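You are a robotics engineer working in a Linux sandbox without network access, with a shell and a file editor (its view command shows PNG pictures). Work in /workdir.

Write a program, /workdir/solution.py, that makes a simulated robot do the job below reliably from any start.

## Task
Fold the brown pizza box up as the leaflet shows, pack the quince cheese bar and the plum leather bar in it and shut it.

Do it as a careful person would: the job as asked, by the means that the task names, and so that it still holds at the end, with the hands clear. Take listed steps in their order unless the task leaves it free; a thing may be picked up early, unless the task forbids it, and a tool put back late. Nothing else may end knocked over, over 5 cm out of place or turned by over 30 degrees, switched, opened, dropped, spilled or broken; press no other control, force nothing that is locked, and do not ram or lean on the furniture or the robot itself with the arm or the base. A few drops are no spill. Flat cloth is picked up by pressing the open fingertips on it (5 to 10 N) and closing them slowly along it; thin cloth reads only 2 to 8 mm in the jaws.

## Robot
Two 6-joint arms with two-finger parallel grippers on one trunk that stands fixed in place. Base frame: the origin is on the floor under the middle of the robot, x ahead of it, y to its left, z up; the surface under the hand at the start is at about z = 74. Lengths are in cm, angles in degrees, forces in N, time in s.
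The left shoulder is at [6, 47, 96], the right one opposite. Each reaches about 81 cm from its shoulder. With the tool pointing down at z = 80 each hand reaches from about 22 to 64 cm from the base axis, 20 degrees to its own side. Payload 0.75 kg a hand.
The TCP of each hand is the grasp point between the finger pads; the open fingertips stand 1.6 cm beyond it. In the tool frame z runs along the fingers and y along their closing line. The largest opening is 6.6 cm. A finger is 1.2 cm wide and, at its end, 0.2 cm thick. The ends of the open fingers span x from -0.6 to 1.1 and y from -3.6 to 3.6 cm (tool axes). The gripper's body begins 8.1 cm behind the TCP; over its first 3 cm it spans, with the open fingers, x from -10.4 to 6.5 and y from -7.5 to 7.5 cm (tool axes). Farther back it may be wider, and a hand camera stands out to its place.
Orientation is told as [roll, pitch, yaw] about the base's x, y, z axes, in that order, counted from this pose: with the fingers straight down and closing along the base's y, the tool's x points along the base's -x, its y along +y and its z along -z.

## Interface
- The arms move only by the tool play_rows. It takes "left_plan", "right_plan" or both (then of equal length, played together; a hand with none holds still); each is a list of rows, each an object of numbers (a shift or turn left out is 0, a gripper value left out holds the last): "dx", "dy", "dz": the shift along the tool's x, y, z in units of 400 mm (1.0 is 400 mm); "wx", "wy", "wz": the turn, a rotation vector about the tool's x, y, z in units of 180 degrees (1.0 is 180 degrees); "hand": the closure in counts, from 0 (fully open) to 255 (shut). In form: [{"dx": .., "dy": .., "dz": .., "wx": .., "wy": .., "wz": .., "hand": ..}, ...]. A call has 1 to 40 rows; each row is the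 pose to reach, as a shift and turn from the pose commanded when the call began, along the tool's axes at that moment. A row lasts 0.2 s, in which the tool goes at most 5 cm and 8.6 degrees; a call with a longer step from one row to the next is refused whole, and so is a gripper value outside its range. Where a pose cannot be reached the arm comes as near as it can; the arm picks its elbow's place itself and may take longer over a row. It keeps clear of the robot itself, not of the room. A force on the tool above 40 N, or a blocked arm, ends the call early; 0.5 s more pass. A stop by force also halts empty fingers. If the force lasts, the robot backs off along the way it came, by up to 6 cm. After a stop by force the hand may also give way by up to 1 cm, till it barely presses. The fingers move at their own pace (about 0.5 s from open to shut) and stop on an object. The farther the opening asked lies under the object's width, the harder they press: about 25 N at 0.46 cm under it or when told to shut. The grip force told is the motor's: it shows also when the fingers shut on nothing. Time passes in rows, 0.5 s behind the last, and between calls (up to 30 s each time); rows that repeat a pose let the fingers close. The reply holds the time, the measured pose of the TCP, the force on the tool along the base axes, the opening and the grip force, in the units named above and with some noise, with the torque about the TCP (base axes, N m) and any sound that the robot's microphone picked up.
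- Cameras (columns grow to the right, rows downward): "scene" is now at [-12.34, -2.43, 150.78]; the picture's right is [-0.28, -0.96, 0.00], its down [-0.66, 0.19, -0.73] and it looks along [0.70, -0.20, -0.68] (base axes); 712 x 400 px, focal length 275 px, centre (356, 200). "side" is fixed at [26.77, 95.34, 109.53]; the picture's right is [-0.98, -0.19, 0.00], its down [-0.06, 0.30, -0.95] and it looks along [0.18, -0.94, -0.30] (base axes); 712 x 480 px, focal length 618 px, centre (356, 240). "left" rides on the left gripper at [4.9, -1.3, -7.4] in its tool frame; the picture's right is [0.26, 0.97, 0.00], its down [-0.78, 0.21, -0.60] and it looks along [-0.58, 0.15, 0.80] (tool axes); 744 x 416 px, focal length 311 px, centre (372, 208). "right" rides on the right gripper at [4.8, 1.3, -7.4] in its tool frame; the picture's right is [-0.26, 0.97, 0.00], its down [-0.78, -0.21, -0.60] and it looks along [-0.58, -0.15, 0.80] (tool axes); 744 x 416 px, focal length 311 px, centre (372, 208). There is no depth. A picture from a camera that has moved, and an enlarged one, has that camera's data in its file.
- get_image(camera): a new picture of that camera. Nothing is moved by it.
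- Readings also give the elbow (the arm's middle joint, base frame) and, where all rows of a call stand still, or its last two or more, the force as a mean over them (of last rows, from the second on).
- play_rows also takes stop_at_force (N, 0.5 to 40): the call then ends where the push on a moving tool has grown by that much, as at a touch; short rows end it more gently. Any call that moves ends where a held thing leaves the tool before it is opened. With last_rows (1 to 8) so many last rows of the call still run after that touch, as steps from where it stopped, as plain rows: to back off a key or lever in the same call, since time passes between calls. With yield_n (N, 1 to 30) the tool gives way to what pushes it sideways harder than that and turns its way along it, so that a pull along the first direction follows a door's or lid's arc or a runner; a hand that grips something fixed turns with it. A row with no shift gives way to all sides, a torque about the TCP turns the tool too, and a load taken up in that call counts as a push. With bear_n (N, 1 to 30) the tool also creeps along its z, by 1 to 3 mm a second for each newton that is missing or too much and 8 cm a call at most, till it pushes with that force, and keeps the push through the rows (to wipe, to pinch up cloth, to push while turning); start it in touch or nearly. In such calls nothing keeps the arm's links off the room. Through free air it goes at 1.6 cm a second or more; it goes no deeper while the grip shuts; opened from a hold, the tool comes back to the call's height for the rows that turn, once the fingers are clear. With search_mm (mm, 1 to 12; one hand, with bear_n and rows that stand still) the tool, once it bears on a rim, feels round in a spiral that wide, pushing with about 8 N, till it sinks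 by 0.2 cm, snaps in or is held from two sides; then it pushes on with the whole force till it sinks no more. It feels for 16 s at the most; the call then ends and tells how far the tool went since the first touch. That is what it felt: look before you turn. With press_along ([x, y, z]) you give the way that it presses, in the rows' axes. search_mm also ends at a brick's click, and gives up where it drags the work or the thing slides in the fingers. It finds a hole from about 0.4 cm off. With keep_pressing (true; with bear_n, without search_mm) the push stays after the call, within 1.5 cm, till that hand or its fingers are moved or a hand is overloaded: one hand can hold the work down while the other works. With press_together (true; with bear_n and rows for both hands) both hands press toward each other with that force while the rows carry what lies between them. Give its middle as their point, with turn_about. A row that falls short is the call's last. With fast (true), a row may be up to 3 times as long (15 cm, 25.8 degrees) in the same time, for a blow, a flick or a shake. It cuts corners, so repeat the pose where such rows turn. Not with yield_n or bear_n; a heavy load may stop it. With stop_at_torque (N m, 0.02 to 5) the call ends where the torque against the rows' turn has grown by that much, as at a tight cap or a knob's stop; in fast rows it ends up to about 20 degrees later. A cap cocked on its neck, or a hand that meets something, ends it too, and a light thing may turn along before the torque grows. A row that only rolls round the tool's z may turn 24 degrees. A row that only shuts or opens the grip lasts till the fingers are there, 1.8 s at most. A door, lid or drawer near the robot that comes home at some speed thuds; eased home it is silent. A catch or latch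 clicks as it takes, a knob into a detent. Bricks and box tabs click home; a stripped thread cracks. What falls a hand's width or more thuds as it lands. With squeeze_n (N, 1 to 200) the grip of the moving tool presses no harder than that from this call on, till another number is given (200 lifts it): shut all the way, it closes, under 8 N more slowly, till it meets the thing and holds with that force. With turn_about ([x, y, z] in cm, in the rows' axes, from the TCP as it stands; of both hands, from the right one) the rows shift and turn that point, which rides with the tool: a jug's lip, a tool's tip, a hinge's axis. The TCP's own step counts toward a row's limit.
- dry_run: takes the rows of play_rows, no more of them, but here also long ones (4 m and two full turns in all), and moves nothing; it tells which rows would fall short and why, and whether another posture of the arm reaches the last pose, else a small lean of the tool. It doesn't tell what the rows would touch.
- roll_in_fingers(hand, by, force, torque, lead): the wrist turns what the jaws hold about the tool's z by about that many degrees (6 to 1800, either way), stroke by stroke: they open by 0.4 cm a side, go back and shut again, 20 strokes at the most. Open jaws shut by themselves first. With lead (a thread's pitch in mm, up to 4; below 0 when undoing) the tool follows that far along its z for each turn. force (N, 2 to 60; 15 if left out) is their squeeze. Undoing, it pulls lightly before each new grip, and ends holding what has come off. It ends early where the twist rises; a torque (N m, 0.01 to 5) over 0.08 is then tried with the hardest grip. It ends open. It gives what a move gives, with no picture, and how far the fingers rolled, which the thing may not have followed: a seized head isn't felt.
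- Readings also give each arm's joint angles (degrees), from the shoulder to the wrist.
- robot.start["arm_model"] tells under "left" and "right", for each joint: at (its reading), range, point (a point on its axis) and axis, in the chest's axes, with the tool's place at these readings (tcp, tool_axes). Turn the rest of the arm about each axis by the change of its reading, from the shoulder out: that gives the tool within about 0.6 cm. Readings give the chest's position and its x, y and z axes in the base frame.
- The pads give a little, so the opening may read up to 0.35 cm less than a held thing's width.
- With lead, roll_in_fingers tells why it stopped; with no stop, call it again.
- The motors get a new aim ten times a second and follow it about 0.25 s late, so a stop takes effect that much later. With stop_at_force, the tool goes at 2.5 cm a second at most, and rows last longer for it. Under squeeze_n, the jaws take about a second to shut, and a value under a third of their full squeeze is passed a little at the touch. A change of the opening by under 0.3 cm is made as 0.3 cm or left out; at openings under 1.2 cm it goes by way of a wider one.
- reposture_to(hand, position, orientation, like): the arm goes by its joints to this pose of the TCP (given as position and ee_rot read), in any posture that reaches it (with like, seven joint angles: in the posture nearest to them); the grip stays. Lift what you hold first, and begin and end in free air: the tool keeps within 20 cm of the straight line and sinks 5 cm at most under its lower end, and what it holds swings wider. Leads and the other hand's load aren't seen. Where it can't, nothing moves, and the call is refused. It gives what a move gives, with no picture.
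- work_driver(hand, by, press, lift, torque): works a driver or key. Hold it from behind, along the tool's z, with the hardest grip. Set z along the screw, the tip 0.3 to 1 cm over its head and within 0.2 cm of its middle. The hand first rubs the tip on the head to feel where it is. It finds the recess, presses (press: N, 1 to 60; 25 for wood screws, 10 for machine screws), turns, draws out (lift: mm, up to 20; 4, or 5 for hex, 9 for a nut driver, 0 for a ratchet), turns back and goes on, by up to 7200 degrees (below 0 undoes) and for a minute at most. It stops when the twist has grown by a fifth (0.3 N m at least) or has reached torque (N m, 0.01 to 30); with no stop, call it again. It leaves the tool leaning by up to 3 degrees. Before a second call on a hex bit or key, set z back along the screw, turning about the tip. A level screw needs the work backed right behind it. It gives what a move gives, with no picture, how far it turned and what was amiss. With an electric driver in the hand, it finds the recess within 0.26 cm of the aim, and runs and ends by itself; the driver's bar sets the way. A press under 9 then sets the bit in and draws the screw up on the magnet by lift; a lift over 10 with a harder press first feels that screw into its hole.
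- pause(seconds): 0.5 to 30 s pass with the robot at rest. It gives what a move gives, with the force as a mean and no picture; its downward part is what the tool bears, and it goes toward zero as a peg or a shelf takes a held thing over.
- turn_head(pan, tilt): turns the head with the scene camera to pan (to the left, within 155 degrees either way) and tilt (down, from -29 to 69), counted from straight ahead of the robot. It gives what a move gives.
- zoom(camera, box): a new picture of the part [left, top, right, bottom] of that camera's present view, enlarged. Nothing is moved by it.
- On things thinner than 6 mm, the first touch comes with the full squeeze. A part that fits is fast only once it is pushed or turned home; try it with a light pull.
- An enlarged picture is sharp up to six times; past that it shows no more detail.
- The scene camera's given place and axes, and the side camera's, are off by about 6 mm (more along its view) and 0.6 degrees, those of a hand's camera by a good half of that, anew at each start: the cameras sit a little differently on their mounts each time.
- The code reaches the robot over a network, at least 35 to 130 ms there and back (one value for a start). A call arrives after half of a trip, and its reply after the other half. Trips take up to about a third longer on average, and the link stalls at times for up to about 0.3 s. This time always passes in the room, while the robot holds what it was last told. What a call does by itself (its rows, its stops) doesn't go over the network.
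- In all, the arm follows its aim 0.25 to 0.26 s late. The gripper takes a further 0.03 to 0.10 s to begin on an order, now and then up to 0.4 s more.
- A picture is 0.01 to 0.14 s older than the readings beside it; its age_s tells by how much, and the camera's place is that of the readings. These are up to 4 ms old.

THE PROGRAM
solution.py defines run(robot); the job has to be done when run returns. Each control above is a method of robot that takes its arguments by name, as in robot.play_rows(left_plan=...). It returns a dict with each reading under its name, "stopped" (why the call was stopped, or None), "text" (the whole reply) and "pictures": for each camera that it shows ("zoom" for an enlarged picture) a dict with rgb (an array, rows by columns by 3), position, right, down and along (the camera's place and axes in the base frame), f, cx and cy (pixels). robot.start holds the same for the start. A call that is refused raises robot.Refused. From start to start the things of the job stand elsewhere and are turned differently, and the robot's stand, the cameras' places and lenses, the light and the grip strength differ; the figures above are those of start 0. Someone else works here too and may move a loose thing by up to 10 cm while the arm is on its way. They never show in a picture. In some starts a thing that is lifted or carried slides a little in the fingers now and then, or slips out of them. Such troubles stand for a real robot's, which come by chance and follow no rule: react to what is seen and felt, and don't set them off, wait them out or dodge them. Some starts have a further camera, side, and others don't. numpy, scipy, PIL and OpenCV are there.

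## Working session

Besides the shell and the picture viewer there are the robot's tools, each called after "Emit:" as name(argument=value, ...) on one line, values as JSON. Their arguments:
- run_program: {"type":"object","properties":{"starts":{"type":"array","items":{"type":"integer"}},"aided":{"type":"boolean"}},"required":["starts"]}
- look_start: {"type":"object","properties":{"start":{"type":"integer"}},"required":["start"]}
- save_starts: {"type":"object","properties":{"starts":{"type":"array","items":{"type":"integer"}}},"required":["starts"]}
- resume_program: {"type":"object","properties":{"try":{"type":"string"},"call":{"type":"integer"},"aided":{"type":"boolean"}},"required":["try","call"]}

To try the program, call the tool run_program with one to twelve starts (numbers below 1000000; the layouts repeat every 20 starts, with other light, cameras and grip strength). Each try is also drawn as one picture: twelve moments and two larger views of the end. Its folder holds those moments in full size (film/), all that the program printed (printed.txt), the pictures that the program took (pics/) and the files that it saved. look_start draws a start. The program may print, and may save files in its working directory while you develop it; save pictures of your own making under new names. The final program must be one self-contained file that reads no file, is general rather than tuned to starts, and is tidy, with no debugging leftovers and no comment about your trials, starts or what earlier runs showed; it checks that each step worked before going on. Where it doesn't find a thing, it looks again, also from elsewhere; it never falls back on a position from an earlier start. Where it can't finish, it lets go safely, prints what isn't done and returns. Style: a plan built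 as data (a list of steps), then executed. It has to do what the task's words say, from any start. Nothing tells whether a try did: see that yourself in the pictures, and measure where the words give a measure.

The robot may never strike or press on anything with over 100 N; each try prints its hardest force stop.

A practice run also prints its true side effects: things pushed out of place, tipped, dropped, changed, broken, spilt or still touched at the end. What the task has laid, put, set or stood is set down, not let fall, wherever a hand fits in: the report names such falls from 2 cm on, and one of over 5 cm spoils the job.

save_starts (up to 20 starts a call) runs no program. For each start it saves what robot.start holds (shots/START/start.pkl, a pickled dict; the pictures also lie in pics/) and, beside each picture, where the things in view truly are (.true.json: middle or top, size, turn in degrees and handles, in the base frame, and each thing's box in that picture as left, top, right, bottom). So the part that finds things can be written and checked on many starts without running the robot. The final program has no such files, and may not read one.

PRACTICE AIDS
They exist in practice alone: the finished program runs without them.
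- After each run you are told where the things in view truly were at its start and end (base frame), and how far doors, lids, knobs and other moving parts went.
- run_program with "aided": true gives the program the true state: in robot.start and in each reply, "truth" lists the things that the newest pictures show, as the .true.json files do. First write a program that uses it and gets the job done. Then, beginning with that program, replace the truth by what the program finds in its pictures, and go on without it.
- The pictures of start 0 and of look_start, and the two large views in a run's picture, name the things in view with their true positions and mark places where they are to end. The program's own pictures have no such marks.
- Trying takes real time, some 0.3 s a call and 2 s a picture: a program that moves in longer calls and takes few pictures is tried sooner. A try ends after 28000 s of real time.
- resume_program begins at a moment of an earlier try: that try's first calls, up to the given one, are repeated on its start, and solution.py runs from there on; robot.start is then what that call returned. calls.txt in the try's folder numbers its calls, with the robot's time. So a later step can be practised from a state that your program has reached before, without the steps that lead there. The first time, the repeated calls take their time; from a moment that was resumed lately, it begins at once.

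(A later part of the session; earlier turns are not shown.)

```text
truly, parts that move: brown pizza box left side turns from 90 (shut) to 0 (open) degrees: -0 at the start, -0 to 150.1 on the way, 89.6 at the end; brown pizza box left front ear turns from 90 (shut) to 0 (open) degrees: -0 at the start, -30.5 to 172 on the way, 89.6 at the end; brown pizza box inner wall turns from 90 (shut) to 0 (open) degrees: -0 at the start, -0 to 103 on the way, 95.4 at the end; brown pizza box left back ear turns from 90 (shut) to 0 (open) degrees: 0 at the start, -30.7 to 172 on the way, 90.8 at the end; brown pizza box wall top turns from 90 (shut) to 0 (open) degrees: -0 at the start, -0.3 to 97.1 on the way, 83.9 at the end; brown pizza box front wall turns from 90 (shut) to 0 (open) degrees: -0 at the start, -2.7 to 90.4 on the way, 89.5 at the end; brown pizza box back wall turns from 90 (shut) to 0 (open) degrees: -0 at the start, -2.5 to 90.4 on the way, 87.9 at the end; brown pizza box left lid wing turns from 90 (shut) to 0 (open) degrees: 0 at the start, 0 to 172 on the way, 92 at the end
The box is folded, packed and shut.

start 83: the program ran to its end; ended at 1275 s after 678 calls; force stops 0; side effects: none; picture: runs/096_start83/film.png
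truly, at the start (base frame, cm): brown pizza box middle [32.0, 10.5, 74.1], turned -17.0 degrees; quince cheese bar middle [27.5, -15.1, 74.8], turned -73.0 degrees; brown pizza box inside top [32.0, 10.7, 74.3], turned -17.0 degrees; plum leather bar middle [37.1, -25.4, 74.8], turned -176.0 degrees; brown pizza box right side middle [42.6, 7.3, 74.1], turned to -0.0 degrees (shut 90.0, open 0.0); brown pizza box back wall middle [35.4, 21.6, 74.1], turned to -0.0 degrees (shut 90.0, open 0.0); brown pizza box front wall middle [28.6, -0.6, 74.1], turned to -0.0 degrees (shut 90.0, open 0.0); brown pizza box left side middle [21.4, 13.7, 74.1], turned to -0.0 degrees (shut 90.0, open 0.0); brown pizza box right back ear middle [45.8, 18.0, 74.1], turned to 0.0 degrees (shut 90.0, open 0.0); brown pizza box right front ear middle [39.2, -3.5, 74.1], turned to -0.0 degrees (shut 90.0, open 0.0); brown pizza box wall top middle [27.6, -3.7, 74.1], turned to -0.0 degrees (shut 90.0, open 0.0); brown pizza box left back ear middle [24.7, 24.5, 74.1], turned to 0.0 degrees (shut 90.0, open 0.0); brown pizza box left front ear middle [18.1, 3.0, 74.1], turned to -0.0 degrees (shut 90.0, open 0.0); brown pizza box inner wall middle [26.7, -6.7, 74.1], turned to -0.0 degrees (shut 90.0, open 0.0); pizza box leaflet middle [61.9, 8.3, 87.3], turned -87.0 degrees; brown pizza box lid middle [38.6, 32.1, 74.1], turned to 0.0 degrees (shut 90.0, open 0.0)
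truly, at the end (base frame, cm): brown pizza box middle [35.2, -12.8, 74.1], turned 4.0 degrees; quince cheese bar middle [38.4, -12.6, 75.1], turned -178.0 degrees; brown pizza box inside top [35.2, -12.6, 74.3], turned 4.0 degrees; plum leather bar middle [32.5, -12.7, 75.1], turned -175.0 degrees; brown pizza box wall top middle [35.8, -21.1, 80.0], turned to 84.4 degrees (shut 90.0, open 0.0); brown pizza box left front ear middle [30.5, -21.5, 77.1], turned to 89.6 degrees (shut 90.0, open 0.0); brown pizza box front wall middle [35.8, -21.5, 77.1], turned to 89.5 degrees (shut 90.0, open 0.0); brown pizza box inner wall middle [35.7, -20.8, 77.2], turned to 94.8 degrees (shut 90.0, open 0.0); brown pizza box lid flap middle [35.7, -20.4, 76.9], turned to 86.8 degrees (shut 90.0, open 0.0); brown pizza box right front ear middle [41.0, -20.8, 77.1], turned to 89.6 degrees (shut 90.0, open 0.0); brown pizza box lid middle [35.2, -12.2, 79.6], turned to 93.2 degrees (shut 90.0, open 0.0); brown pizza box left side middle [27.1, -13.3, 77.1], turned to 89.6 degrees (shut 90.0, open 0.0); brown pizza box left lid wing middle [27.7, -12.9, 77.4], turned to 93.1 degrees (shut 90.0, open 0.0); brown pizza box right lid wing middle [42.7, -12.0, 77.4], turned to 95.4 degrees (shut 90.0, open 0.0); brown pizza box right side middle [43.4, -12.3, 77.1], turned to 89.6 degrees (shut 90.0, open 0.0); brown pizza box left back ear middle [29.5, -4.9, 77.1], turned to 91.2 degrees (shut 90.0, open 0.0)
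truly, parts that move: brown pizza box right side turns from 90 (shut) to 0 (open) degrees: -0 at the start, -0 to 154.4 on the way, 89.6 at the end; brown pizza box back wall turns from 90 (shut) to 0 (open) degrees: -0 at the start, -3.1 to 90.5 on the way, 89 at the end; brown pizza box front wall turns from 90 (shut) to 0 (open) degrees: -0 at the start, -2.1 to 90.4 on the way, 89.5 at the end; brown pizza box left side turns from 90 (shut) to 0 (open) degrees: -0 at the start, -0 to 150.7 on the way, 89.6 at the end; brown pizza box right back ear turns from 90 (shut) to 0 (open) degrees: 0 at the start, -47.4 to 172 on the way, 91.4 at the end; brown pizza box right front ear turns from 90 (shut) to 0 (open) degrees: -0 at the start, -47.1 to 172 on the way, 89.6 at the end; brown pizza box wall top turns from 90 (shut) to 0 (open) degrees: -0 at the start, -0.3 to 97.1 on the way, 84.4 at the end; brown pizza box left back ear turns from 90 (shut) to 0 (open) degrees: 0 at the start, -32.4 to 172 on the way, 91.2 at the end
The box is folded, packed and shut.

start 85: the program ran to its end; ended at 1174 s after 620 calls; force stops 1, the hardest at 40 N; side effects: none; picture: runs/096_start85/film.png
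truly, at the start (base frame, cm): brown pizza box middle [44.6, 8.8, 74.1], turned -21.0 degrees; quince cheese bar middle [42.1, -19.7, 74.8], turned 64.0 degrees; brown pizza box inside top [44.7, 8.9, 74.3], turned -21.0 degrees; plum leather bar middle [56.0, -16.8, 74.8], turned 120.0 degrees; brown pizza box left side middle [34.3, 12.8, 74.1], turned to -0.0 degrees (shut 90.0, open 0.0); brown pizza box left front ear middle [30.2, 2.3, 74.1], turned to -0.0 degrees (shut 90.0, open 0.0); brown pizza box front wall middle [40.4, -2.0, 74.1], turned to -0.0 degrees (shut 90.0, open 0.0); brown pizza box wall top middle [39.2, -5.0, 74.1], turned to -0.0 degrees (shut 90.0, open 0.0); brown pizza box left back ear middle [38.4, 23.3, 74.1], turned to 0.0 degrees (shut 90.0, open 0.0); brown pizza box inner wall middle [38.1, -8.0, 74.1], turned to -0.0 degrees (shut 90.0, open 0.0); brown pizza box back wall middle [48.8, 19.6, 74.1], turned to -0.0 degrees (shut 90.0, open 0.0); brown pizza box right side middle [54.9, 4.7, 74.1], turned to -0.0 degrees (shut 90.0, open 0.0); brown pizza box right front ear middle [50.8, -5.7, 74.1], turned to -0.0 degrees (shut 90.0, open 0.0); brown pizza box right back ear middle [59.0, 15.2, 74.1], turned to 0.0 degrees (shut 90.0, open 0.0); brown pizza box left lid wing middle [43.7, 33.8, 74.1], turned to 0.0 degrees (shut 90.0, open 0.0); brown pizza box lid middle [52.9, 29.8, 74.1], turned to 0.0 degrees (shut 90.0, open 0.0)
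truly, at the end (base frame, cm): brown pizza box middle [35.3, -12.1, 74.1], turned 5.0 degrees; quince cheese bar middle [38.6, -11.8, 75.1], turned -173.0 degrees; brown pizza box inside top [35.3, -11.9, 74.3], turned 5.0 degrees; plum leather bar middle [32.4, -11.6, 75.1], turned -174.0 degrees; brown pizza box wall top middle [36.1, -20.4, 80.0], turned to 81.7 degrees (shut 90.0, open 0.0); brown pizza box left front ear middle [30.9, -20.8, 77.1], turned to 89.6 degrees (shut 90.0, open 0.0); brown pizza box front wall middle [36.1, -20.7, 77.1], turned to 89.6 degrees (shut 90.0, open 0.0); brown pizza box lid flap middle [36.0, -19.5, 77.6], turned to 88.1 degrees (shut 90.0, open 0.0); brown pizza box inner wall middle [36.0, -20.0, 77.2], turned to 97.6 degrees (shut 90.0, open 0.0); brown pizza box right front ear middle [41.3, -19.9, 77.1], turned to 89.6 degrees (shut 90.0, open 0.0); brown pizza box lid middle [35.3, -11.4, 80.0], turned to 91.7 degrees (shut 90.0, open 0.0); brown pizza box left lid wing middle [27.7, -12.4, 77.7], turned to 91.6 degrees (shut 90.0, open 0.0); brown pizza box left side middle [27.2, -12.8, 77.1], turned to 89.6 degrees (shut 90.0, open 0.0); brown pizza box right lid wing middle [42.8, -11.0, 77.7], turned to 94.7 degrees (shut 90.0, open 0.0); brown pizza box right side middle [43.5, -11.3, 77.1], turned to 89.6 degrees (shut 90.0, open 0.0); brown pizza box left back ear middle [29.4, -4.3, 77.1], turned to 90.9 degrees (shut 90.0, open 0.0)
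truly, parts that move: brown pizza box left side turns from 90 (shut) to 0 (open) degrees: -0 at the start, -0 to 152.6 on the way, 89.6 at the end; brown pizza box left front ear turns from 90 (shut) to 0 (open) degrees: -0 at the start, -38.5 to 172 on the way, 89.6 at the end; brown pizza box front wall turns from 90 (shut) to 0 (open) degrees: -0 at the start, -1.1 to 90.4 on the way, 89.6 at the end; brown pizza box wall top turns from 90 (shut) to 0 (open) degrees: -0 at the start, -0.3 to 97.1 on the way, 81.7 at the end; brown pizza box left back ear turns from 90 (shut) to 0 (open) degrees: 0 at the start, -38.8 to 172 on the way, 90.9 at the end; brown pizza box inner wall turns from 90 (shut) to 0 (open) degrees: -0 at the start, -0 to 109.8 on the way, 97.6 at the end; brown pizza box back wall turns from 90 (shut) to 0 (open) degrees: -0 at the start, -2.5 to 90.5 on the way, 87.9 at the end; brown pizza box right side turns from 90 (shut) to 0 (open) degrees: -0 at the start, -0 to 152.8 on the way, 89.6 at the end
Could not pack the quince cheese bar at this go: the quince cheese bar is not between the fingers
The box is folded, packed and shut.

start 86: the program ran to its end; ended at 1283 s after 680 calls; force stops 3, the hardest at 40 N; side effects: none; picture: runs/096_start86/film.png
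truly, at the start (base frame, cm): brown pizza box middle [42.8, 10.5, 74.1], turned 11.0 degrees; quince cheese bar middle [29.0, -19.1, 74.8], turned -59.0 degrees; brown pizza box inside top [42.7, 10.7, 74.3], turned 11.0 degrees; plum leather bar middle [62.1, -18.6, 74.8], turned -124.0 degrees; brown pizza box left side middle [31.9, 8.3, 74.1], turned to -0.0 degrees (shut 90.0, open 0.0); brown pizza box left back ear middle [29.7, 19.4, 74.1], turned to 0.0 degrees (shut 90.0, open 0.0); brown pizza box back wall middle [40.5, 21.9, 74.1], turned to -0.0 degrees (shut 90.0, open 0.0); brown pizza box left front ear middle [34.2, -2.7, 74.1], turned to -0.0 degrees (shut 90.0, open 0.0); brown pizza box front wall middle [45.1, -0.8, 74.1], turned to -0.0 degrees (shut 90.0, open 0.0); brown pizza box wall top middle [45.7, -4.0, 74.1], turned to -0.0 degrees (shut 90.0, open 0.0); brown pizza box left lid wing middle [28.4, 31.1, 74.1], turned to 0.0 degrees (shut 90.0, open 0.0); brown pizza box right side middle [53.6, 12.7, 74.1], turned to -0.0 degrees (shut 90.0, open 0.0); brown pizza box lid middle [38.3, 32.7, 74.1], turned to 0.0 degrees (shut 90.0, open 0.0); brown pizza box right back ear middle [51.4, 23.8, 74.1], turned to 0.0 degrees (shut 90.0, open 0.0); brown pizza box inner wall middle [46.4, -7.1, 74.1], turned to -0.0 degrees (shut 90.0, open 0.0); brown pizza box right front ear middle [55.8, 1.7, 74.1], turned to -0.0 degrees (shut 90.0, open 0.0)
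truly, at the end (base frame, cm): brown pizza box middle [34.8, -11.7, 74.1], turned 6.0 degrees; quince cheese bar middle [37.9, -11.3, 75.1], turned 4.0 degrees; brown pizza box inside top [34.7, -11.5, 74.3], turned 6.0 degrees; plum leather bar middle [31.9, -11.3, 75.1], turned -173.0 degrees; brown pizza box wall top middle [35.6, -20.0, 80.0], turned to 81.8 degrees (shut 90.0, open 0.0); brown pizza box left front ear middle [30.4, -20.5, 77.1], turned to 89.6 degrees (shut 90.0, open 0.0); brown pizza box front wall middle [35.6, -20.3, 77.1], turned to 89.6 degrees (shut 90.0, open 0.0); brown pizza box inner wall middle [35.6, -19.6, 77.2], turned to 97.4 degrees (shut 90.0, open 0.0); brown pizza box lid flap middle [35.5, -19.2, 77.3], turned to 87.0 degrees (shut 90.0, open 0.0); brown pizza box right front ear middle [40.8, -19.4, 77.1], turned to 89.6 degrees (shut 90.0, open 0.0); brown pizza box lid middle [34.7, -11.0, 79.8], turned to 92.9 degrees (shut 90.0, open 0.0); brown pizza box left lid wing middle [27.1, -12.1, 77.6], turned to 91.3 degrees (shut 90.0, open 0.0); brown pizza box left side middle [26.6, -12.5, 77.1], turned to 89.6 degrees (shut 90.0, open 0.0); brown pizza box right lid wing middle [42.3, -10.5, 77.6], turned to 92.9 degrees (shut 90.0, open 0.0); brown pizza box right side middle [42.9, -10.9, 77.1], turned to 89.6 degrees (shut 90.0, open 0.0); brown pizza box left back ear middle [28.7, -4.0, 77.1], turned to 90.6 degrees (shut 90.0, open 0.0)
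truly, parts that move: brown pizza box left side turns from 90 (shut) to 0 (open) degrees: -0 at the start, -0 to 150.1 on the way, 89.6 at the end; brown pizza box left back ear turns from 90 (shut) to 0 (open) degrees: 0 at the start, -30.2 to 172 on the way, 90.6 at the end; brown pizza box back wall turns from 90 (shut) to 0 (open) degrees: -0 at the start, -2.4 to 90.4 on the way, 88 at the end; brown pizza box left front ear turns from 90 (shut) to 0 (open) degrees: -0 at the start, -30 to 172 on the way, 89.6 at the end; brown pizza box front wall turns from 90 (shut) to 0 (open) degrees: -0 at the start, -4.2 to 90.4 on the way, 89.6 at the end; brown pizza box wall top turns from 90 (shut) to 0 (open) degrees: -0 at the start, -0.3 to 96.8 on the way, 81.8 at the end; brown pizza box left lid wing turns from 90 (shut) to 0 (open) degrees: 0 at the start, 0 to 172 on the way, 91.3 at the end; brown pizza box right side turns from 90 (shut) to 0 (open) degrees: -0 at the start, -0 to 152.8 on the way, 89.6 at the end
Could not fold the near side up at this go: stopped (right hand): the held thing left the tool; the commanded pose is now the measured one
Could not roll the front wall over the ears and lock its tabs at this go: stopped (right hand): the held thing left the tool; the commanded pose is now the measured one
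The box is folded, packed and shut.

start 88: the program ran to its end; ended at 1273 s after 660 calls; force stops 1, the hardest at 40 N; side effects: none; picture: runs/096_start88/film.png
truly, at the start (base frame, cm): brown pizza box middle [26.9, 13.7, 74.1], turned 16.0 degrees; quince cheese bar middle [39.1, -27.9, 74.8], turned 62.0 degrees; brown pizza box inside top [26.8, 13.9, 74.3], turned 16.0 degrees; plum leather bar middle [40.9, -17.2, 74.8], turned -83.0 degrees; brown pizza box right front ear middle [40.5, 5.9, 74.1], turned to -0.0 degrees (shut 90.0, open 0.0); brown pizza box right side middle [37.5, 16.7, 74.1], turned to -0.0 degrees (shut 90.0, open 0.0); brown pizza box front wall middle [30.0, 2.6, 74.1], turned to -0.0 degrees (shut 90.0, open 0.0); brown pizza box wall top middle [30.9, -0.5, 74.1], turned to -0.0 degrees (shut 90.0, open 0.0); brown pizza box inner wall middle [31.7, -3.6, 74.1], turned to -0.0 degrees (shut 90.0, open 0.0); brown pizza box left front ear middle [19.3, -0.1, 74.1], turned to -0.0 degrees (shut 90.0, open 0.0); brown pizza box left side middle [16.2, 10.8, 74.1], turned to -0.0 degrees (shut 90.0, open 0.0); brown pizza box right back ear middle [34.5, 27.6, 74.1], turned to 0.0 degrees (shut 90.0, open 0.0); brown pizza box back wall middle [23.8, 24.9, 74.1], turned to -0.0 degrees (shut 90.0, open 0.0); brown pizza box left back ear middle [13.2, 21.6, 74.1], turned to 0.0 degrees (shut 90.0, open 0.0); pizza box leaflet middle [66.2, 7.8, 87.3], turned -82.0 degrees; brown pizza box lid middle [20.8, 35.5, 74.1], turned to 0.0 degrees (shut 90.0, open 0.0)
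truly, at the end (base frame, cm): brown pizza box middle [34.8, -13.2, 74.1], turned 4.0 degrees; quince cheese bar middle [37.7, -12.0, 75.1], turned -178.0 degrees; brown pizza box inside top [34.8, -13.0, 74.3], turned 4.0 degrees; plum leather bar middle [31.8, -13.1, 75.1], turned 4.0 degrees; brown pizza box wall top middle [35.3, -21.5, 80.0], turned to 83.2 degrees (shut 90.0, open 0.0); brown pizza box left front ear middle [30.1, -21.8, 77.1], turned to 89.6 degrees (shut 90.0, open 0.0); brown pizza box front wall middle [35.4, -21.8, 77.1], turned to 89.6 degrees (shut 90.0, open 0.0); brown pizza box inner wall middle [35.3, -21.1, 77.2], turned to 96.0 degrees (shut 90.0, open 0.0); brown pizza box lid flap middle [35.3, -20.7, 77.3], turned to 87.2 degrees (shut 90.0, open 0.0); brown pizza box right front ear middle [40.6, -21.1, 77.1], turned to 89.6 degrees (shut 90.0, open 0.0); brown pizza box lid middle [34.8, -12.5, 79.9], turned to 92.7 degrees (shut 90.0, open 0.0); brown pizza box left lid wing middle [27.4, -13.2, 77.6], turned to 96.6 degrees (shut 90.0, open 0.0); brown pizza box left side middle [26.7, -13.7, 77.1], turned to 89.6 degrees (shut 90.0, open 0.0); brown pizza box right lid wing middle [42.3, -12.3, 77.6], turned to 93.4 degrees (shut 90.0, open 0.0); brown pizza box right side middle [43.0, -12.6, 77.1], turned to 89.5 degrees (shut 90.0, open 0.0); brown pizza box left back ear middle [29.1, -5.2, 77.1], turned to 89.6 degrees (shut 90.0, open 0.0)
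truly, parts that move: brown pizza box right front ear turns from 90 (shut) to 0 (open) degrees: -0 at the start, -43.3 to 172 on the way, 89.6 at the end; brown pizza box right side turns from 90 (shut) to 0 (open) degrees: -0 at the start, -0 to 153.3 on the way, 89.5 at the end; brown pizza box front wall turns from 90 (shut) to 0 (open) degrees: -0 at the start, -3 to 90.4 on the way, 89.6 at the end; brown pizza box wall top turns from 90 (shut) to 0 (open) degrees: -0 at the start, -0.3 to 97 on the way, 83.2 at the end; brown pizza box inner wall turns from 90 (shut) to 0 (open) degrees: -0 at the start, -0.1 to 109.4 on the way, 96 at the end; brown pizza box left front ear turns from 90 (shut) to 0 (open) degrees: -0 at the start, -29.8 to 172 on the way, 89.6 at the end; brown pizza box left side turns from 90 (shut) to 0 (open) degrees: -0 at the start, -0 to 150.1 on the way, 89.6 at the end; brown pizza box right back ear turns from 90 (shut) to 0 (open) degrees: 0 at the start, -43.6 to 172 on the way, 90.5 at the end
Could not fold the far side up at this go: stopped (left hand): the held thing left the tool; the commanded pose is now the measured one
The box is folded, packed and shut.

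start 89: the program ran to its end; ended at 1251 s after 619 calls; force stops 0; side effects: none; picture: runs/096_start89/film.png
truly, at the start (base frame, cm): brown pizza box middle [30.3, 10.4, 74.1], turned -27.0 degrees; quince cheese bar middle [61.7, -12.6, 74.8], turned -15.0 degrees; brown pizza box inside top [30.4, 10.5, 74.3], turned -27.0 degrees; plum leather bar middle [28.6, -20.2, 74.8], turned 46.0 degrees; brown pizza box right side middle [40.2, 5.4, 74.1], turned to -0.0 degrees (shut 90.0, open 0.0); brown pizza box back wall middle [35.6, 20.7, 74.1], turned to -0.0 degrees (shut 90.0, open 0.0); brown pizza box front wall middle [25.1, 0.0, 74.1], turned to -0.0 degrees (shut 90.0, open 0.0); brown pizza box right back ear middle [45.3, 15.4, 74.1], turned to 0.0 degrees (shut 90.0, open 0.0); brown pizza box left side middle [20.5, 15.4, 74.1], turned to -0.0 degrees (shut 90.0, open 0.0); brown pizza box right front ear middle [35.1, -4.7, 74.1], turned to -0.0 degrees (shut 90.0, open 0.0); brown pizza box wall top middle [23.7, -2.8, 74.1], turned to -0.0 degrees (shut 90.0, open 0.0); brown pizza box left back ear middle [25.6, 25.4, 74.1], turned to 0.0 degrees (shut 90.0, open 0.0); brown pizza box left front ear middle [15.4, 5.3, 74.1], turned to -0.0 degrees (shut 90.0, open 0.0); brown pizza box inner wall middle [22.2, -5.7, 74.1], turned to -0.0 degrees (shut 90.0, open 0.0); brown pizza box lid middle [40.5, 30.6, 74.1], turned to 0.0 degrees (shut 90.0, open 0.0); brown pizza box right lid wing middle [49.6, 26.4, 74.1], turned to 0.0 degrees (shut 90.0, open 0.0)
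truly, at the end (base frame, cm): brown pizza box middle [34.7, -13.3, 74.1], turned 3.0 degrees; quince cheese bar middle [37.7, -12.2, 75.1], turned -176.0 degrees; brown pizza box inside top [34.7, -13.1, 74.3], turned 3.0 degrees; plum leather bar middle [31.9, -13.2, 75.1], turned -177.0 degrees; brown pizza box wall top middle [35.2, -21.6, 80.0], turned to 81.4 degrees (shut 90.0, open 0.0); brown pizza box left front ear middle [30.0, -21.9, 77.1], turned to 89.6 degrees (shut 90.0, open 0.0); brown pizza box front wall middle [35.2, -21.9, 77.1], turned to 89.6 degrees (shut 90.0, open 0.0); brown pizza box inner wall middle [35.2, -21.2, 77.2], turned to 97.9 degrees (shut 90.0, open 0.0); brown pizza box lid flap middle [35.2, -20.8, 77.4], turned to 87.6 degrees (shut 90.0, open 0.0); brown pizza box right front ear middle [40.4, -21.3, 77.1], turned to 89.6 degrees (shut 90.0, open 0.0); brown pizza box lid middle [34.7, -12.6, 79.9], turned to 92.2 degrees (shut 90.0, open 0.0); brown pizza box left lid wing middle [27.3, -13.3, 77.7], turned to 96.8 degrees (shut 90.0, open 0.0); brown pizza box left side middle [26.6, -13.7, 77.1], turned to 89.6 degrees (shut 90.0, open 0.0); brown pizza box right lid wing middle [42.3, -12.5, 77.6], turned to 93.4 degrees (shut 90.0, open 0.0); brown pizza box right side middle [42.9, -12.8, 77.1], turned to 89.6 degrees (shut 90.0, open 0.0); brown pizza box left back ear middle [29.0, -5.3, 77.1], turned to 91.7 degrees (shut 90.0, open 0.0)
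truly, parts that move: brown pizza box right side turns from 90 (shut) to 0 (open) degrees: -0 at the start, -0 to 152.7 on the way, 89.6 at the end; brown pizza box back wall turns from 90 (shut) to 0 (open) degrees: -0 at the start, -2.5 to 90.5 on the way, 88 at the end; brown pizza box front wall turns from 90 (shut) to 0 (open) degrees: -0 at the start, -2.2 to 90.5 on the way, 89.6 at the end; brown pizza box right back ear turns from 90 (shut) to 0 (open) degrees: 0 at the start, -39.9 to 172 on the way, 91.4 at the end; brown pizza box left side turns from 90 (shut) to 0 (open) degrees: -0 at the start, -0 to 152.7 on the way, 89.6 at the end; brown pizza box right front ear turns from 90 (shut) to 0 (open) degrees: -0 at the start, -39.6 to 172 on the way, 89.6 at the end; brown pizza box wall top turns from 90 (shut) to 0 (open) degrees: -0 at the start, -0.3 to 97.1 on the way, 81.4 at the end; brown pizza box left back ear turns from 90 (shut) to 0 (open) degrees: 0 at the start, -40.9 to 172 on the way, 91.7 at the end
The box is folded, packed and shut.

start 91: the program ran to its end; ended at 1239 s after 641 calls; force stops 0; side effects: none; picture: runs/096_start91/film.png
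truly, at the start (base frame, cm): brown pizza box middle [37.1, 17.1, 74.1], turned 18.0 degrees; quince cheese bar middle [41.0, -15.6, 74.8], turned -92.0 degrees; brown pizza box inside top [37.1, 17.3, 74.3], turned 18.0 degrees; plum leather bar middle [51.7, -4.3, 74.8], turned 145.0 degrees; brown pizza box back wall middle [33.6, 28.1, 74.1], turned to -0.0 degrees (shut 90.0, open 0.0); brown pizza box right back ear middle [44.2, 31.2, 74.1], turned to 0.0 degrees (shut 90.0, open 0.0); brown pizza box right side middle [47.7, 20.5, 74.1], turned to -0.0 degrees (shut 90.0, open 0.0); brown pizza box left back ear middle [23.2, 24.5, 74.1], turned to 0.0 degrees (shut 90.0, open 0.0); brown pizza box left side middle [26.6, 13.7, 74.1], turned to -0.0 degrees (shut 90.0, open 0.0); brown pizza box lid middle [30.2, 38.7, 74.1], turned to 0.0 degrees (shut 90.0, open 0.0); brown pizza box right lid wing middle [39.6, 42.0, 74.1], turned to 0.0 degrees (shut 90.0, open 0.0); brown pizza box inner wall middle [42.6, -0.1, 74.1], turned to -0.0 degrees (shut 90.0, open 0.0); brown pizza box left front ear middle [30.0, 3.0, 74.1], turned to -0.0 degrees (shut 90.0, open 0.0); brown pizza box front wall middle [40.6, 6.1, 74.1], turned to -0.0 degrees (shut 90.0, open 0.0); brown pizza box wall top middle [41.6, 3.0, 74.1], turned to -0.0 degrees (shut 90.0, open 0.0); brown pizza box left lid wing middle [20.6, 36.0, 74.1], turned to 0.0 degrees (shut 90.0, open 0.0)
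truly, at the end (base frame, cm): brown pizza box middle [35.7, -12.2, 74.1], turned 6.0 degrees; quince cheese bar middle [38.8, -11.6, 75.1], turned 9.0 degrees; brown pizza box inside top [35.7, -12.1, 74.3], turned 6.0 degrees; plum leather bar middle [32.8, -12.1, 75.1], turned -175.0 degrees; brown pizza box wall top middle [36.5, -20.6, 80.0], turned to 82.3 degrees (shut 90.0, open 0.0); brown pizza box left front ear middle [31.3, -21.1, 77.1], turned to 89.6 degrees (shut 90.0, open 0.0); brown pizza box front wall middle [36.6, -20.9, 77.1], turned to 89.6 degrees (shut 90.0, open 0.0); brown pizza box inner wall middle [36.5, -20.2, 77.2], turned to 96.9 degrees (shut 90.0, open 0.0); brown pizza box lid flap middle [36.5, -19.7, 77.5], turned to 87.9 degrees (shut 90.0, open 0.0); brown pizza box right front ear middle [41.7, -20.0, 77.1], turned to 89.6 degrees (shut 90.0, open 0.0); brown pizza box lid middle [35.6, -11.6, 79.9], turned to 92.0 degrees (shut 90.0, open 0.0); brown pizza box left lid wing middle [28.1, -12.7, 77.7], turned to 92.3 degrees (shut 90.0, open 0.0); brown pizza box left side middle [27.6, -13.1, 77.1], turned to 89.6 degrees (shut 90.0, open 0.0); brown pizza box right lid wing middle [43.2, -11.1, 77.7], turned to 92.6 degrees (shut 90.0, open 0.0); brown pizza box right side middle [43.8, -11.4, 77.1], turned to 89.6 degrees (shut 90.0, open 0.0); brown pizza box left back ear middle [29.6, -4.6, 77.1], turned to 91.6 degrees (shut 90.0, open 0.0)
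truly, parts that move: brown pizza box back wall turns from 90 (shut) to 0 (open) degrees: -0 at the start, -3.2 to 90.5 on the way, 88 at the end; brown pizza box right back ear turns from 90 (shut) to 0 (open) degrees: 0 at the start, -43.3 to 172 on the way, 92.2 at the end; brown pizza box right side turns from 90 (shut) to 0 (open) degrees: -0 at the start, -0 to 153.5 on the way, 89.6 at the end; brown pizza box left back ear turns from 90 (shut) to 0 (open) degrees: 0 at the start, -29.9 to 172 on the way, 91.6 at the end; brown pizza box left side turns from 90 (shut) to 0 (open) degrees: -0 at the start, -0 to 150 on the way, 89.6 at the end; brown pizza box lid turns from 90 (shut) to 0 (open) degrees: 0 at the start, -1.6 to 92 on the way, 92 at the end; brown pizza box right lid wing turns from 90 (shut) to 0 (open) degrees: 0 at the start, 0 to 172 on the way, 92.6 at the end; brown pizza box inner wall turns from 90 (shut) to 0 (open) degrees: -0 at the start, -0.3 to 108.8 on the way, 96.9 at the end
Could not move the bars out of the way at this go: the plum leather bar is not between the fingers
The box is folded, packed and shut.

start 92: the program ran to its end; ended at 1257 s after 654 calls; force stops 1, the hardest at 40 N; side effects: none; picture: runs/096_start92/film.png
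truly, at the start (base frame, cm): brown pizza box middle [36.0, 9.9, 74.1], turned -25.0 degrees; quince cheese bar middle [43.2, -14.2, 74.8], turned 40.0 degrees; brown pizza box inside top [36.0, 10.1, 74.3], turned -25.0 degrees; plum leather bar middle [56.2, -13.2, 74.8], turned 14.0 degrees; brown pizza box inner wall middle [28.3, -6.4, 74.1], turned to -0.0 degrees (shut 90.0, open 0.0); brown pizza box wall top middle [29.6, -3.5, 74.1], turned to -0.0 degrees (shut 90.0, open 0.0); brown pizza box right front ear middle [41.1, -5.0, 74.1], turned to -0.0 degrees (shut 90.0, open 0.0); brown pizza box left side middle [26.0, 14.7, 74.1], turned to -0.0 degrees (shut 90.0, open 0.0); brown pizza box front wall middle [31.0, -0.5, 74.1], turned to -0.0 degrees (shut 90.0, open 0.0); brown pizza box left front ear middle [21.2, 4.5, 74.1], turned to -0.0 degrees (shut 90.0, open 0.0); brown pizza box left back ear middle [30.8, 24.8, 74.1], turned to 0.0 degrees (shut 90.0, open 0.0); brown pizza box back wall middle [40.9, 20.4, 74.1], turned to -0.0 degrees (shut 90.0, open 0.0); brown pizza box right side middle [46.0, 5.2, 74.1], turned to -0.0 degrees (shut 90.0, open 0.0); brown pizza box right back ear middle [50.8, 15.4, 74.1], turned to 0.0 degrees (shut 90.0, open 0.0); brown pizza box left lid wing middle [36.8, 35.0, 74.1], turned to 0.0 degrees (shut 90.0, open 0.0); brown pizza box lid middle [45.6, 30.4, 74.1], turned to 0.0 degrees (shut 90.0, open 0.0)
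truly, at the end (base frame, cm): brown pizza box middle [35.9, -13.1, 74.1], turned 3.0 degrees; quince cheese bar middle [39.0, -12.6, 75.1], turned -173.0 degrees; brown pizza box inside top [35.9, -12.9, 74.3], turned 3.0 degrees; plum leather bar middle [33.3, -12.9, 75.1], turned 5.0 degrees; brown pizza box wall top middle [36.4, -21.4, 80.0], turned to 82.9 degrees (shut 90.0, open 0.0); brown pizza box left front ear middle [31.2, -21.8, 77.1], turned to 89.6 degrees (shut 90.0, open 0.0); brown pizza box front wall middle [36.5, -21.8, 77.1], turned to 89.6 degrees (shut 90.0, open 0.0); brown pizza box inner wall middle [36.4, -21.1, 77.2], turned to 96.3 degrees (shut 90.0, open 0.0); brown pizza box lid flap middle [36.4, -20.6, 77.4], turned to 87.3 degrees (shut 90.0, open 0.0); brown pizza box right front ear middle [41.6, -21.1, 77.1], turned to 89.6 degrees (shut 90.0, open 0.0); brown pizza box lid middle [35.9, -12.4, 79.9], turned to 92.5 degrees (shut 90.0, open 0.0); brown pizza box left lid wing middle [28.5, -13.2, 77.6], turned to 95.6 degrees (shut 90.0, open 0.0); brown pizza box left side middle [27.8, -13.6, 77.1], turned to 89.6 degrees (shut 90.0, open 0.0); brown pizza box right lid wing middle [43.5, -12.3, 77.6], turned to 93.1 degrees (shut 90.0, open 0.0); brown pizza box right side middle [44.1, -12.6, 77.1], turned to 90.0 degrees (shut 90.0, open 0.0); brown pizza box left back ear middle [30.2, -5.2, 77.1], turned to 90.6 degrees (shut 90.0, open 0.0)
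truly, parts that move: brown pizza box inner wall turns from 90 (shut) to 0 (open) degrees: -0 at the start, -0 to 107.8 on the way, 96.3 at the end; brown pizza box wall top turns from 90 (shut) to 0 (open) degrees: -0 at the start, -0.3 to 97 on the way, 82.9 at the end; brown pizza box right front ear turns from 90 (shut) to 0 (open) degrees: -0 at the start, -48.3 to 172 on the way, 89.6 at the end; brown pizza box left side turns from 90 (shut) to 0 (open) degrees: -0 at the start, -0 to 150.4 on the way, 89.6 at the end; brown pizza box front wall turns from 90 (shut) to 0 (open) degrees: -0 at the start, -1.6 to 90.4 on the way, 89.6 at the end; brown pizza box left front ear turns from 90 (shut) to 0 (open) degrees: -0 at the start, -30.9 to 172 on the way, 89.6 at the end; brown pizza box left back ear turns from 90 (shut) to 0 (open) degrees: 0 at the start, -31.1 to 172 on the way, 90.6 at the end; brown pizza box back wall turns from 90 (shut) to 0 (open) degrees: -0 at the start, -2.5 to 90.5 on the way, 87.9 at the end
Could not fold the near side up at this go: stopped (right hand): the held thing left the tool; the commanded pose is now the measured one
The box is folded, packed and shut.

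start 94: the program ran to its end; ended at 1218 s after 630 calls; force stops 1, the hardest at 40 N; side effects: none; picture: runs/096_start94/film.png
truly, at the start (base frame, cm): brown pizza box middle [39.4, 14.0, 74.1], turned 30.0 degrees; quince cheese bar middle [35.9, -14.3, 74.8], turned -106.0 degrees; brown pizza box inside top [39.4, 14.1, 74.3], turned 30.0 degrees; plum leather bar middle [52.2, -21.8, 74.8], turned 103.0 degrees; brown pizza box left front ear middle [35.6, -1.3, 74.1], turned to -0.0 degrees (shut 90.0, open 0.0); brown pizza box left side middle [29.9, 8.4, 74.1], turned to -0.0 degrees (shut 90.0, open 0.0); brown pizza box left back ear middle [24.2, 18.1, 74.1], turned to 0.0 degrees (shut 90.0, open 0.0); brown pizza box inner wall middle [48.5, -1.6, 74.1], turned to -0.0 degrees (shut 90.0, open 0.0); brown pizza box wall top middle [46.9, 1.2, 74.1], turned to -0.0 degrees (shut 90.0, open 0.0); brown pizza box front wall middle [45.3, 4.0, 74.1], turned to -0.0 degrees (shut 90.0, open 0.0); brown pizza box back wall middle [33.6, 24.0, 74.1], turned to -0.0 degrees (shut 90.0, open 0.0); brown pizza box left lid wing middle [19.2, 28.8, 74.1], turned to 0.0 degrees (shut 90.0, open 0.0); brown pizza box lid middle [28.0, 33.5, 74.1], turned to 0.0 degrees (shut 90.0, open 0.0); brown pizza box right side middle [49.0, 19.6, 74.1], turned to -0.0 degrees (shut 90.0, open 0.0); brown pizza box right back ear middle [43.3, 29.3, 74.1], turned to 0.0 degrees (shut 90.0, open 0.0); brown pizza box right front ear middle [54.7, 9.8, 74.1], turned to -0.0 degrees (shut 90.0, open 0.0)
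truly, at the end (base frame, cm): brown pizza box middle [35.4, -12.9, 74.1], turned 5.0 degrees; quince cheese bar middle [38.3, -12.7, 75.1], turned 4.0 degrees; brown pizza box inside top [35.4, -12.8, 74.3], turned 5.0 degrees; plum leather bar middle [32.4, -12.4, 75.1], turned 3.0 degrees; brown pizza box wall top middle [36.1, -21.2, 80.0], turned to 83.2 degrees (shut 90.0, open 0.0); brown pizza box left front ear middle [30.9, -21.7, 77.1], turned to 89.6 degrees (shut 90.0, open 0.0); brown pizza box front wall middle [36.1, -21.6, 77.1], turned to 89.6 degrees (shut 90.0, open 0.0); brown pizza box inner wall middle [36.1, -20.9, 77.2], turned to 96.0 degrees (shut 90.0, open 0.0); brown pizza box lid flap middle [36.0, -20.4, 77.4], turned to 87.4 degrees (shut 90.0, open 0.0); brown pizza box right front ear middle [41.3, -20.8, 77.1], turned to 89.6 degrees (shut 90.0, open 0.0); brown pizza box lid middle [35.3, -12.2, 79.9], turned to 92.5 degrees (shut 90.0, open 0.0); brown pizza box left lid wing middle [27.9, -13.2, 77.6], turned to 95.7 degrees (shut 90.0, open 0.0); brown pizza box left side middle [27.3, -13.6, 77.1], turned to 89.6 degrees (shut 90.0, open 0.0); brown pizza box right lid wing middle [42.8, -11.9, 77.6], turned to 96.3 degrees (shut 90.0, open 0.0); brown pizza box right side middle [43.5, -12.2, 77.1], turned to 89.6 degrees (shut 90.0, open 0.0); brown pizza box left back ear middle [29.5, -5.1, 77.1], turned to 91.2 degrees (shut 90.0, open 0.0)
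truly, parts that move: brown pizza box left front ear turns from 90 (shut) to 0 (open) degrees: -0 at the start, -28.2 to 172 on the way, 89.6 at the end; brown pizza box left side turns from 90 (shut) to 0 (open) degrees: -0 at the start, -0 to 149.6 on the way, 89.6 at the end; brown pizza box left back ear turns from 90 (shut) to 0 (open) degrees: 0 at the start, -28.3 to 172 on the way, 91.2 at the end; brown pizza box inner wall turns from 90 (shut) to 0 (open) degrees: -0 at the start, -0 to 103.5 on the way, 96 at the end; brown pizza box wall top turns from 90 (shut) to 0 (open) degrees: -0 at the start, -0.3 to 97.1 on the way, 83.2 at the end; brown pizza box front wall turns from 90 (shut) to 0 (open) degrees: -0 at the start, -2.9 to 90.4 on the way, 89.6 at the end; brown pizza box back wall turns from 90 (shut) to 0 (open) degrees: -0 at the start, -2.6 to 90.5 on the way, 88 at the end; brown pizza box left lid wing turns from 90 (shut) to 0 (open) degrees: 0 at the start, 0 to 172 on the way, 95.7 at the end
Could not fold the far side up at this go: stopped in row 36 (left hand): the force on the tool passed its limit at 40 N (the readings are from after the stop); the commanded pose is now the measured one
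The box is folded, packed and shut.

start 99: the program ran to its end; ended at 1354 s after 725 calls; force stops 0; side effects: plum bar was dropped, not set down; plum leather bar was let fall 5 cm into its place; picture: runs/096_start99/film.png
truly, at the start (base frame, cm): brown pizza box middle [37.9, 13.7, 74.1], turned 21.0 degrees; quince cheese bar middle [34.3, -14.8, 74.8], turned 27.0 degrees; brown pizza box inside top [37.9, 13.8, 74.3], turned 21.0 degrees; plum leather bar middle [51.9, -11.3, 74.8], turned 68.0 degrees; brown pizza box left front ear middle [31.7, -0.8, 74.1], turned to -0.0 degrees (shut 90.0, open 0.0); brown pizza box inner wall middle [44.4, -3.1, 74.1], turned to -0.0 degrees (shut 90.0, open 0.0); brown pizza box wall top middle [43.2, -0.1, 74.1], turned to -0.0 degrees (shut 90.0, open 0.0); brown pizza box front wall middle [42.1, 2.9, 74.1], turned to -0.0 degrees (shut 90.0, open 0.0); brown pizza box left side middle [27.6, 9.7, 74.1], turned to -0.0 degrees (shut 90.0, open 0.0); brown pizza box left back ear middle [23.6, 20.2, 74.1], turned to 0.0 degrees (shut 90.0, open 0.0); brown pizza box back wall middle [33.8, 24.5, 74.1], turned to -0.0 degrees (shut 90.0, open 0.0); brown pizza box right front ear middle [52.3, 7.1, 74.1], turned to -0.0 degrees (shut 90.0, open 0.0); brown pizza box left lid wing middle [20.4, 31.6, 74.1], turned to 0.0 degrees (shut 90.0, open 0.0); brown pizza box right side middle [48.3, 17.7, 74.1], turned to -0.0 degrees (shut 90.0, open 0.0); brown pizza box lid middle [29.8, 34.8, 74.1], turned to -0.0 degrees (shut 90.0, open 0.0); brown pizza box right back ear middle [44.2, 28.2, 74.1], turned to 0.0 degrees (shut 90.0, open 0.0)
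truly, at the end (base frame, cm): brown pizza box middle [25.8, -14.3, 74.1], turned 0.0 degrees; quince cheese bar middle [28.6, -12.4, 75.1], turned 1.0 degrees; brown pizza box inside top [25.8, -14.1, 74.3], turned 0.0 degrees; plum leather bar middle [36.0, -14.7, 76.3], turned -173.0 degrees; brown pizza box wall top middle [25.8, -22.6, 80.0], turned to 81.7 degrees (shut 90.0, open 0.0); brown pizza box right front ear middle [30.9, -22.6, 77.0], turned to 89.6 degrees (shut 90.0, open 0.0); brown pizza box front wall middle [25.8, -23.0, 77.1], turned to 89.6 degrees (shut 90.0, open 0.0); brown pizza box inner wall middle [25.8, -22.3, 77.2], turned to 97.5 degrees (shut 90.0, open 0.0); brown pizza box left front ear middle [20.6, -22.6, 77.0], turned to 89.6 degrees (shut 90.0, open 0.0); brown pizza box lid flap middle [25.7, 16.4, 81.0], turned to 69.5 degrees (shut 90.0, open 0.0); brown pizza box right side middle [33.8, -14.3, 77.1], turned to 91.3 degrees (shut 90.0, open 0.0); brown pizza box left side middle [17.7, -14.3, 77.1], turned to 91.3 degrees (shut 90.0, open 0.0); brown pizza box right lid wing middle [33.3, 8.0, 79.3], turned to 93.1 degrees (shut 90.0, open 0.0); brown pizza box lid middle [25.7, 8.1, 77.0], turned to -0.8 degrees (shut 90.0, open 0.0); brown pizza box left lid wing middle [18.3, 7.9, 79.2], turned to 98.1 degrees (shut 90.0, open 0.0); brown pizza box right back ear middle [30.9, -6.0, 77.0], turned to 91.0 degrees (shut 90.0, open 0.0)
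truly, parts that move: brown pizza box left front ear turns from 90 (shut) to 0 (open) degrees: -0 at the start, -28.7 to 172 on the way, 89.6 at the end; brown pizza box inner wall turns from 90 (shut) to 0 (open) degrees: -0 at the start, -0 to 110.1 on the way, 97.5 at the end; brown pizza box wall top turns from 90 (shut) to 0 (open) degrees: -0 at the start, -0.3 to 97.1 on the way, 81.7 at the end; brown pizza box front wall turns from 90 (shut) to 0 (open) degrees: -0 at the start, -1.8 to 90.5 on the way, 89.6 at the end; brown pizza box left side turns from 90 (shut) to 0 (open) degrees: -0 at the start, -0 to 149.7 on the way, 91.3 at the end; brown pizza box left back ear turns from 90 (shut) to 0 (open) degrees: 0 at the start, -28.9 to 172 on the way, 91.3 at the end; brown pizza box back wall turns from 90 (shut) to 0 (open) degrees: -0 at the start, -2.4 to 14 on the way, 12.1 at the end; brown pizza box right front ear turns from 90 (shut) to 0 (open) degrees: -0 at the start, -42.9 to 172 on the way, 89.6 at the end
Could not pack the plum leather bar at this go: the plum leather bar is not between the fingers
Could not pack the plum leather bar at this go: the plum leather bar is not between the fingers
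Could not pack the plum leather bar at this go: the plum leather bar is not where it was
Could not pack the plum leather bar at this go: the plum leather bar is not between the fingers
Not done: pack the plum leather bar; shut the lid
```

```bash
cd /workdir; ls runs/096_start99; ls runs/096_start99/pics | tail -42 | grep png | tr '\n' ' '; tail -75 runs/096_start99/calls.txt | cut -c1-100 | awk '{printf "%s:%s:%s ", $1,$2,$4}'
```

```text
calls.txt
film
film.png
pics
printed.txt
solution.py
722_zoom.png 723_scene.png 725_right.png 728_right.png 732_right.png 733_zoom.png 740_zoom.png 741_zoom.png 742_scene.png 745_zoom.png 750_zoom.png 754_right.png 757_zoom.png 758_scene.png 760_right.png 766_right.png 772_right.png 773_zoom.png 779_zoom.png 780_zoom.png 781_scene.png 651:1221.4:play_rows 652:1221.5:zoom 653:1226.7:play_rows 654:1227.4:play_rows 655:1228.2:play_rows 656:1228.2:get_image 657:1228.3:zoom 658:1233.4:play_rows 659:1235.0:play_rows 660:1238.0:play_rows 661:1238.8:reposture_to 662:1239.7:reposture_to 663:1241.0:play_rows 664:1243.2:play_rows 665:1247.5:play_rows 666:1247.5:zoom 667:1249.3:get_image 668:1251.8:play_rows 669:1251.8:get_image 670:1256.9:play_rows 671:1257.7:play_rows 672:1257.7:get_image 673:1258.5:play_rows 674:1259.3:play_rows 675:1260.1:play_rows 676:1260.1:get_image 677:1260.2:zoom 678:1269.0:play_rows 679:1270.5:play_rows 680:1273.0:play_rows 681:1275.5:play_rows 682:1278.2:play_rows 683:1282.3:play_rows 684:1282.4:zoom 685:1283.3:zoom 686:1284.2:get_image 687:1286.5:play_rows 688:1287.4:play_rows 689:1287.4:zoom 690:1290.4:play_rows 691:1294.0:play_rows 692:1295.6:play_rows 693:1297.7:play_rows 694:1297.8:zoom 695:1302.9:play_rows 696:1303.7:play_rows 697:1304.5:play_rows 698:1304.5:get_image 699:1306.7:play_rows 700:1310.9:play_rows 701:1311.0:zoom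 702:1312.8:get_image 703:1315.3:play_rows 704:1315.4:get_image 705:1317.6:play_rows 706:1318.4:play_rows 707:1319.2:play_rows 708:1319.9:play_rows 709:1320.7:play_rows 710:1320.7:get_image 711:1321.6:play_rows 712:1328.2:play_rows 713:1329.0:play_rows 714:1329.7:play_rows 715:1330.5:play_rows 716:1330.5:get_image 717:1330.6:zoom 718:1339.5:play_rows 719:1341.0:play_rows 720:1343.7:play_rows 721:1346.5:play_rows 722:1350.7:play_rows 723:1350.8:zoom 724:1352.6:zoom 725:1354.5:get_image 
```

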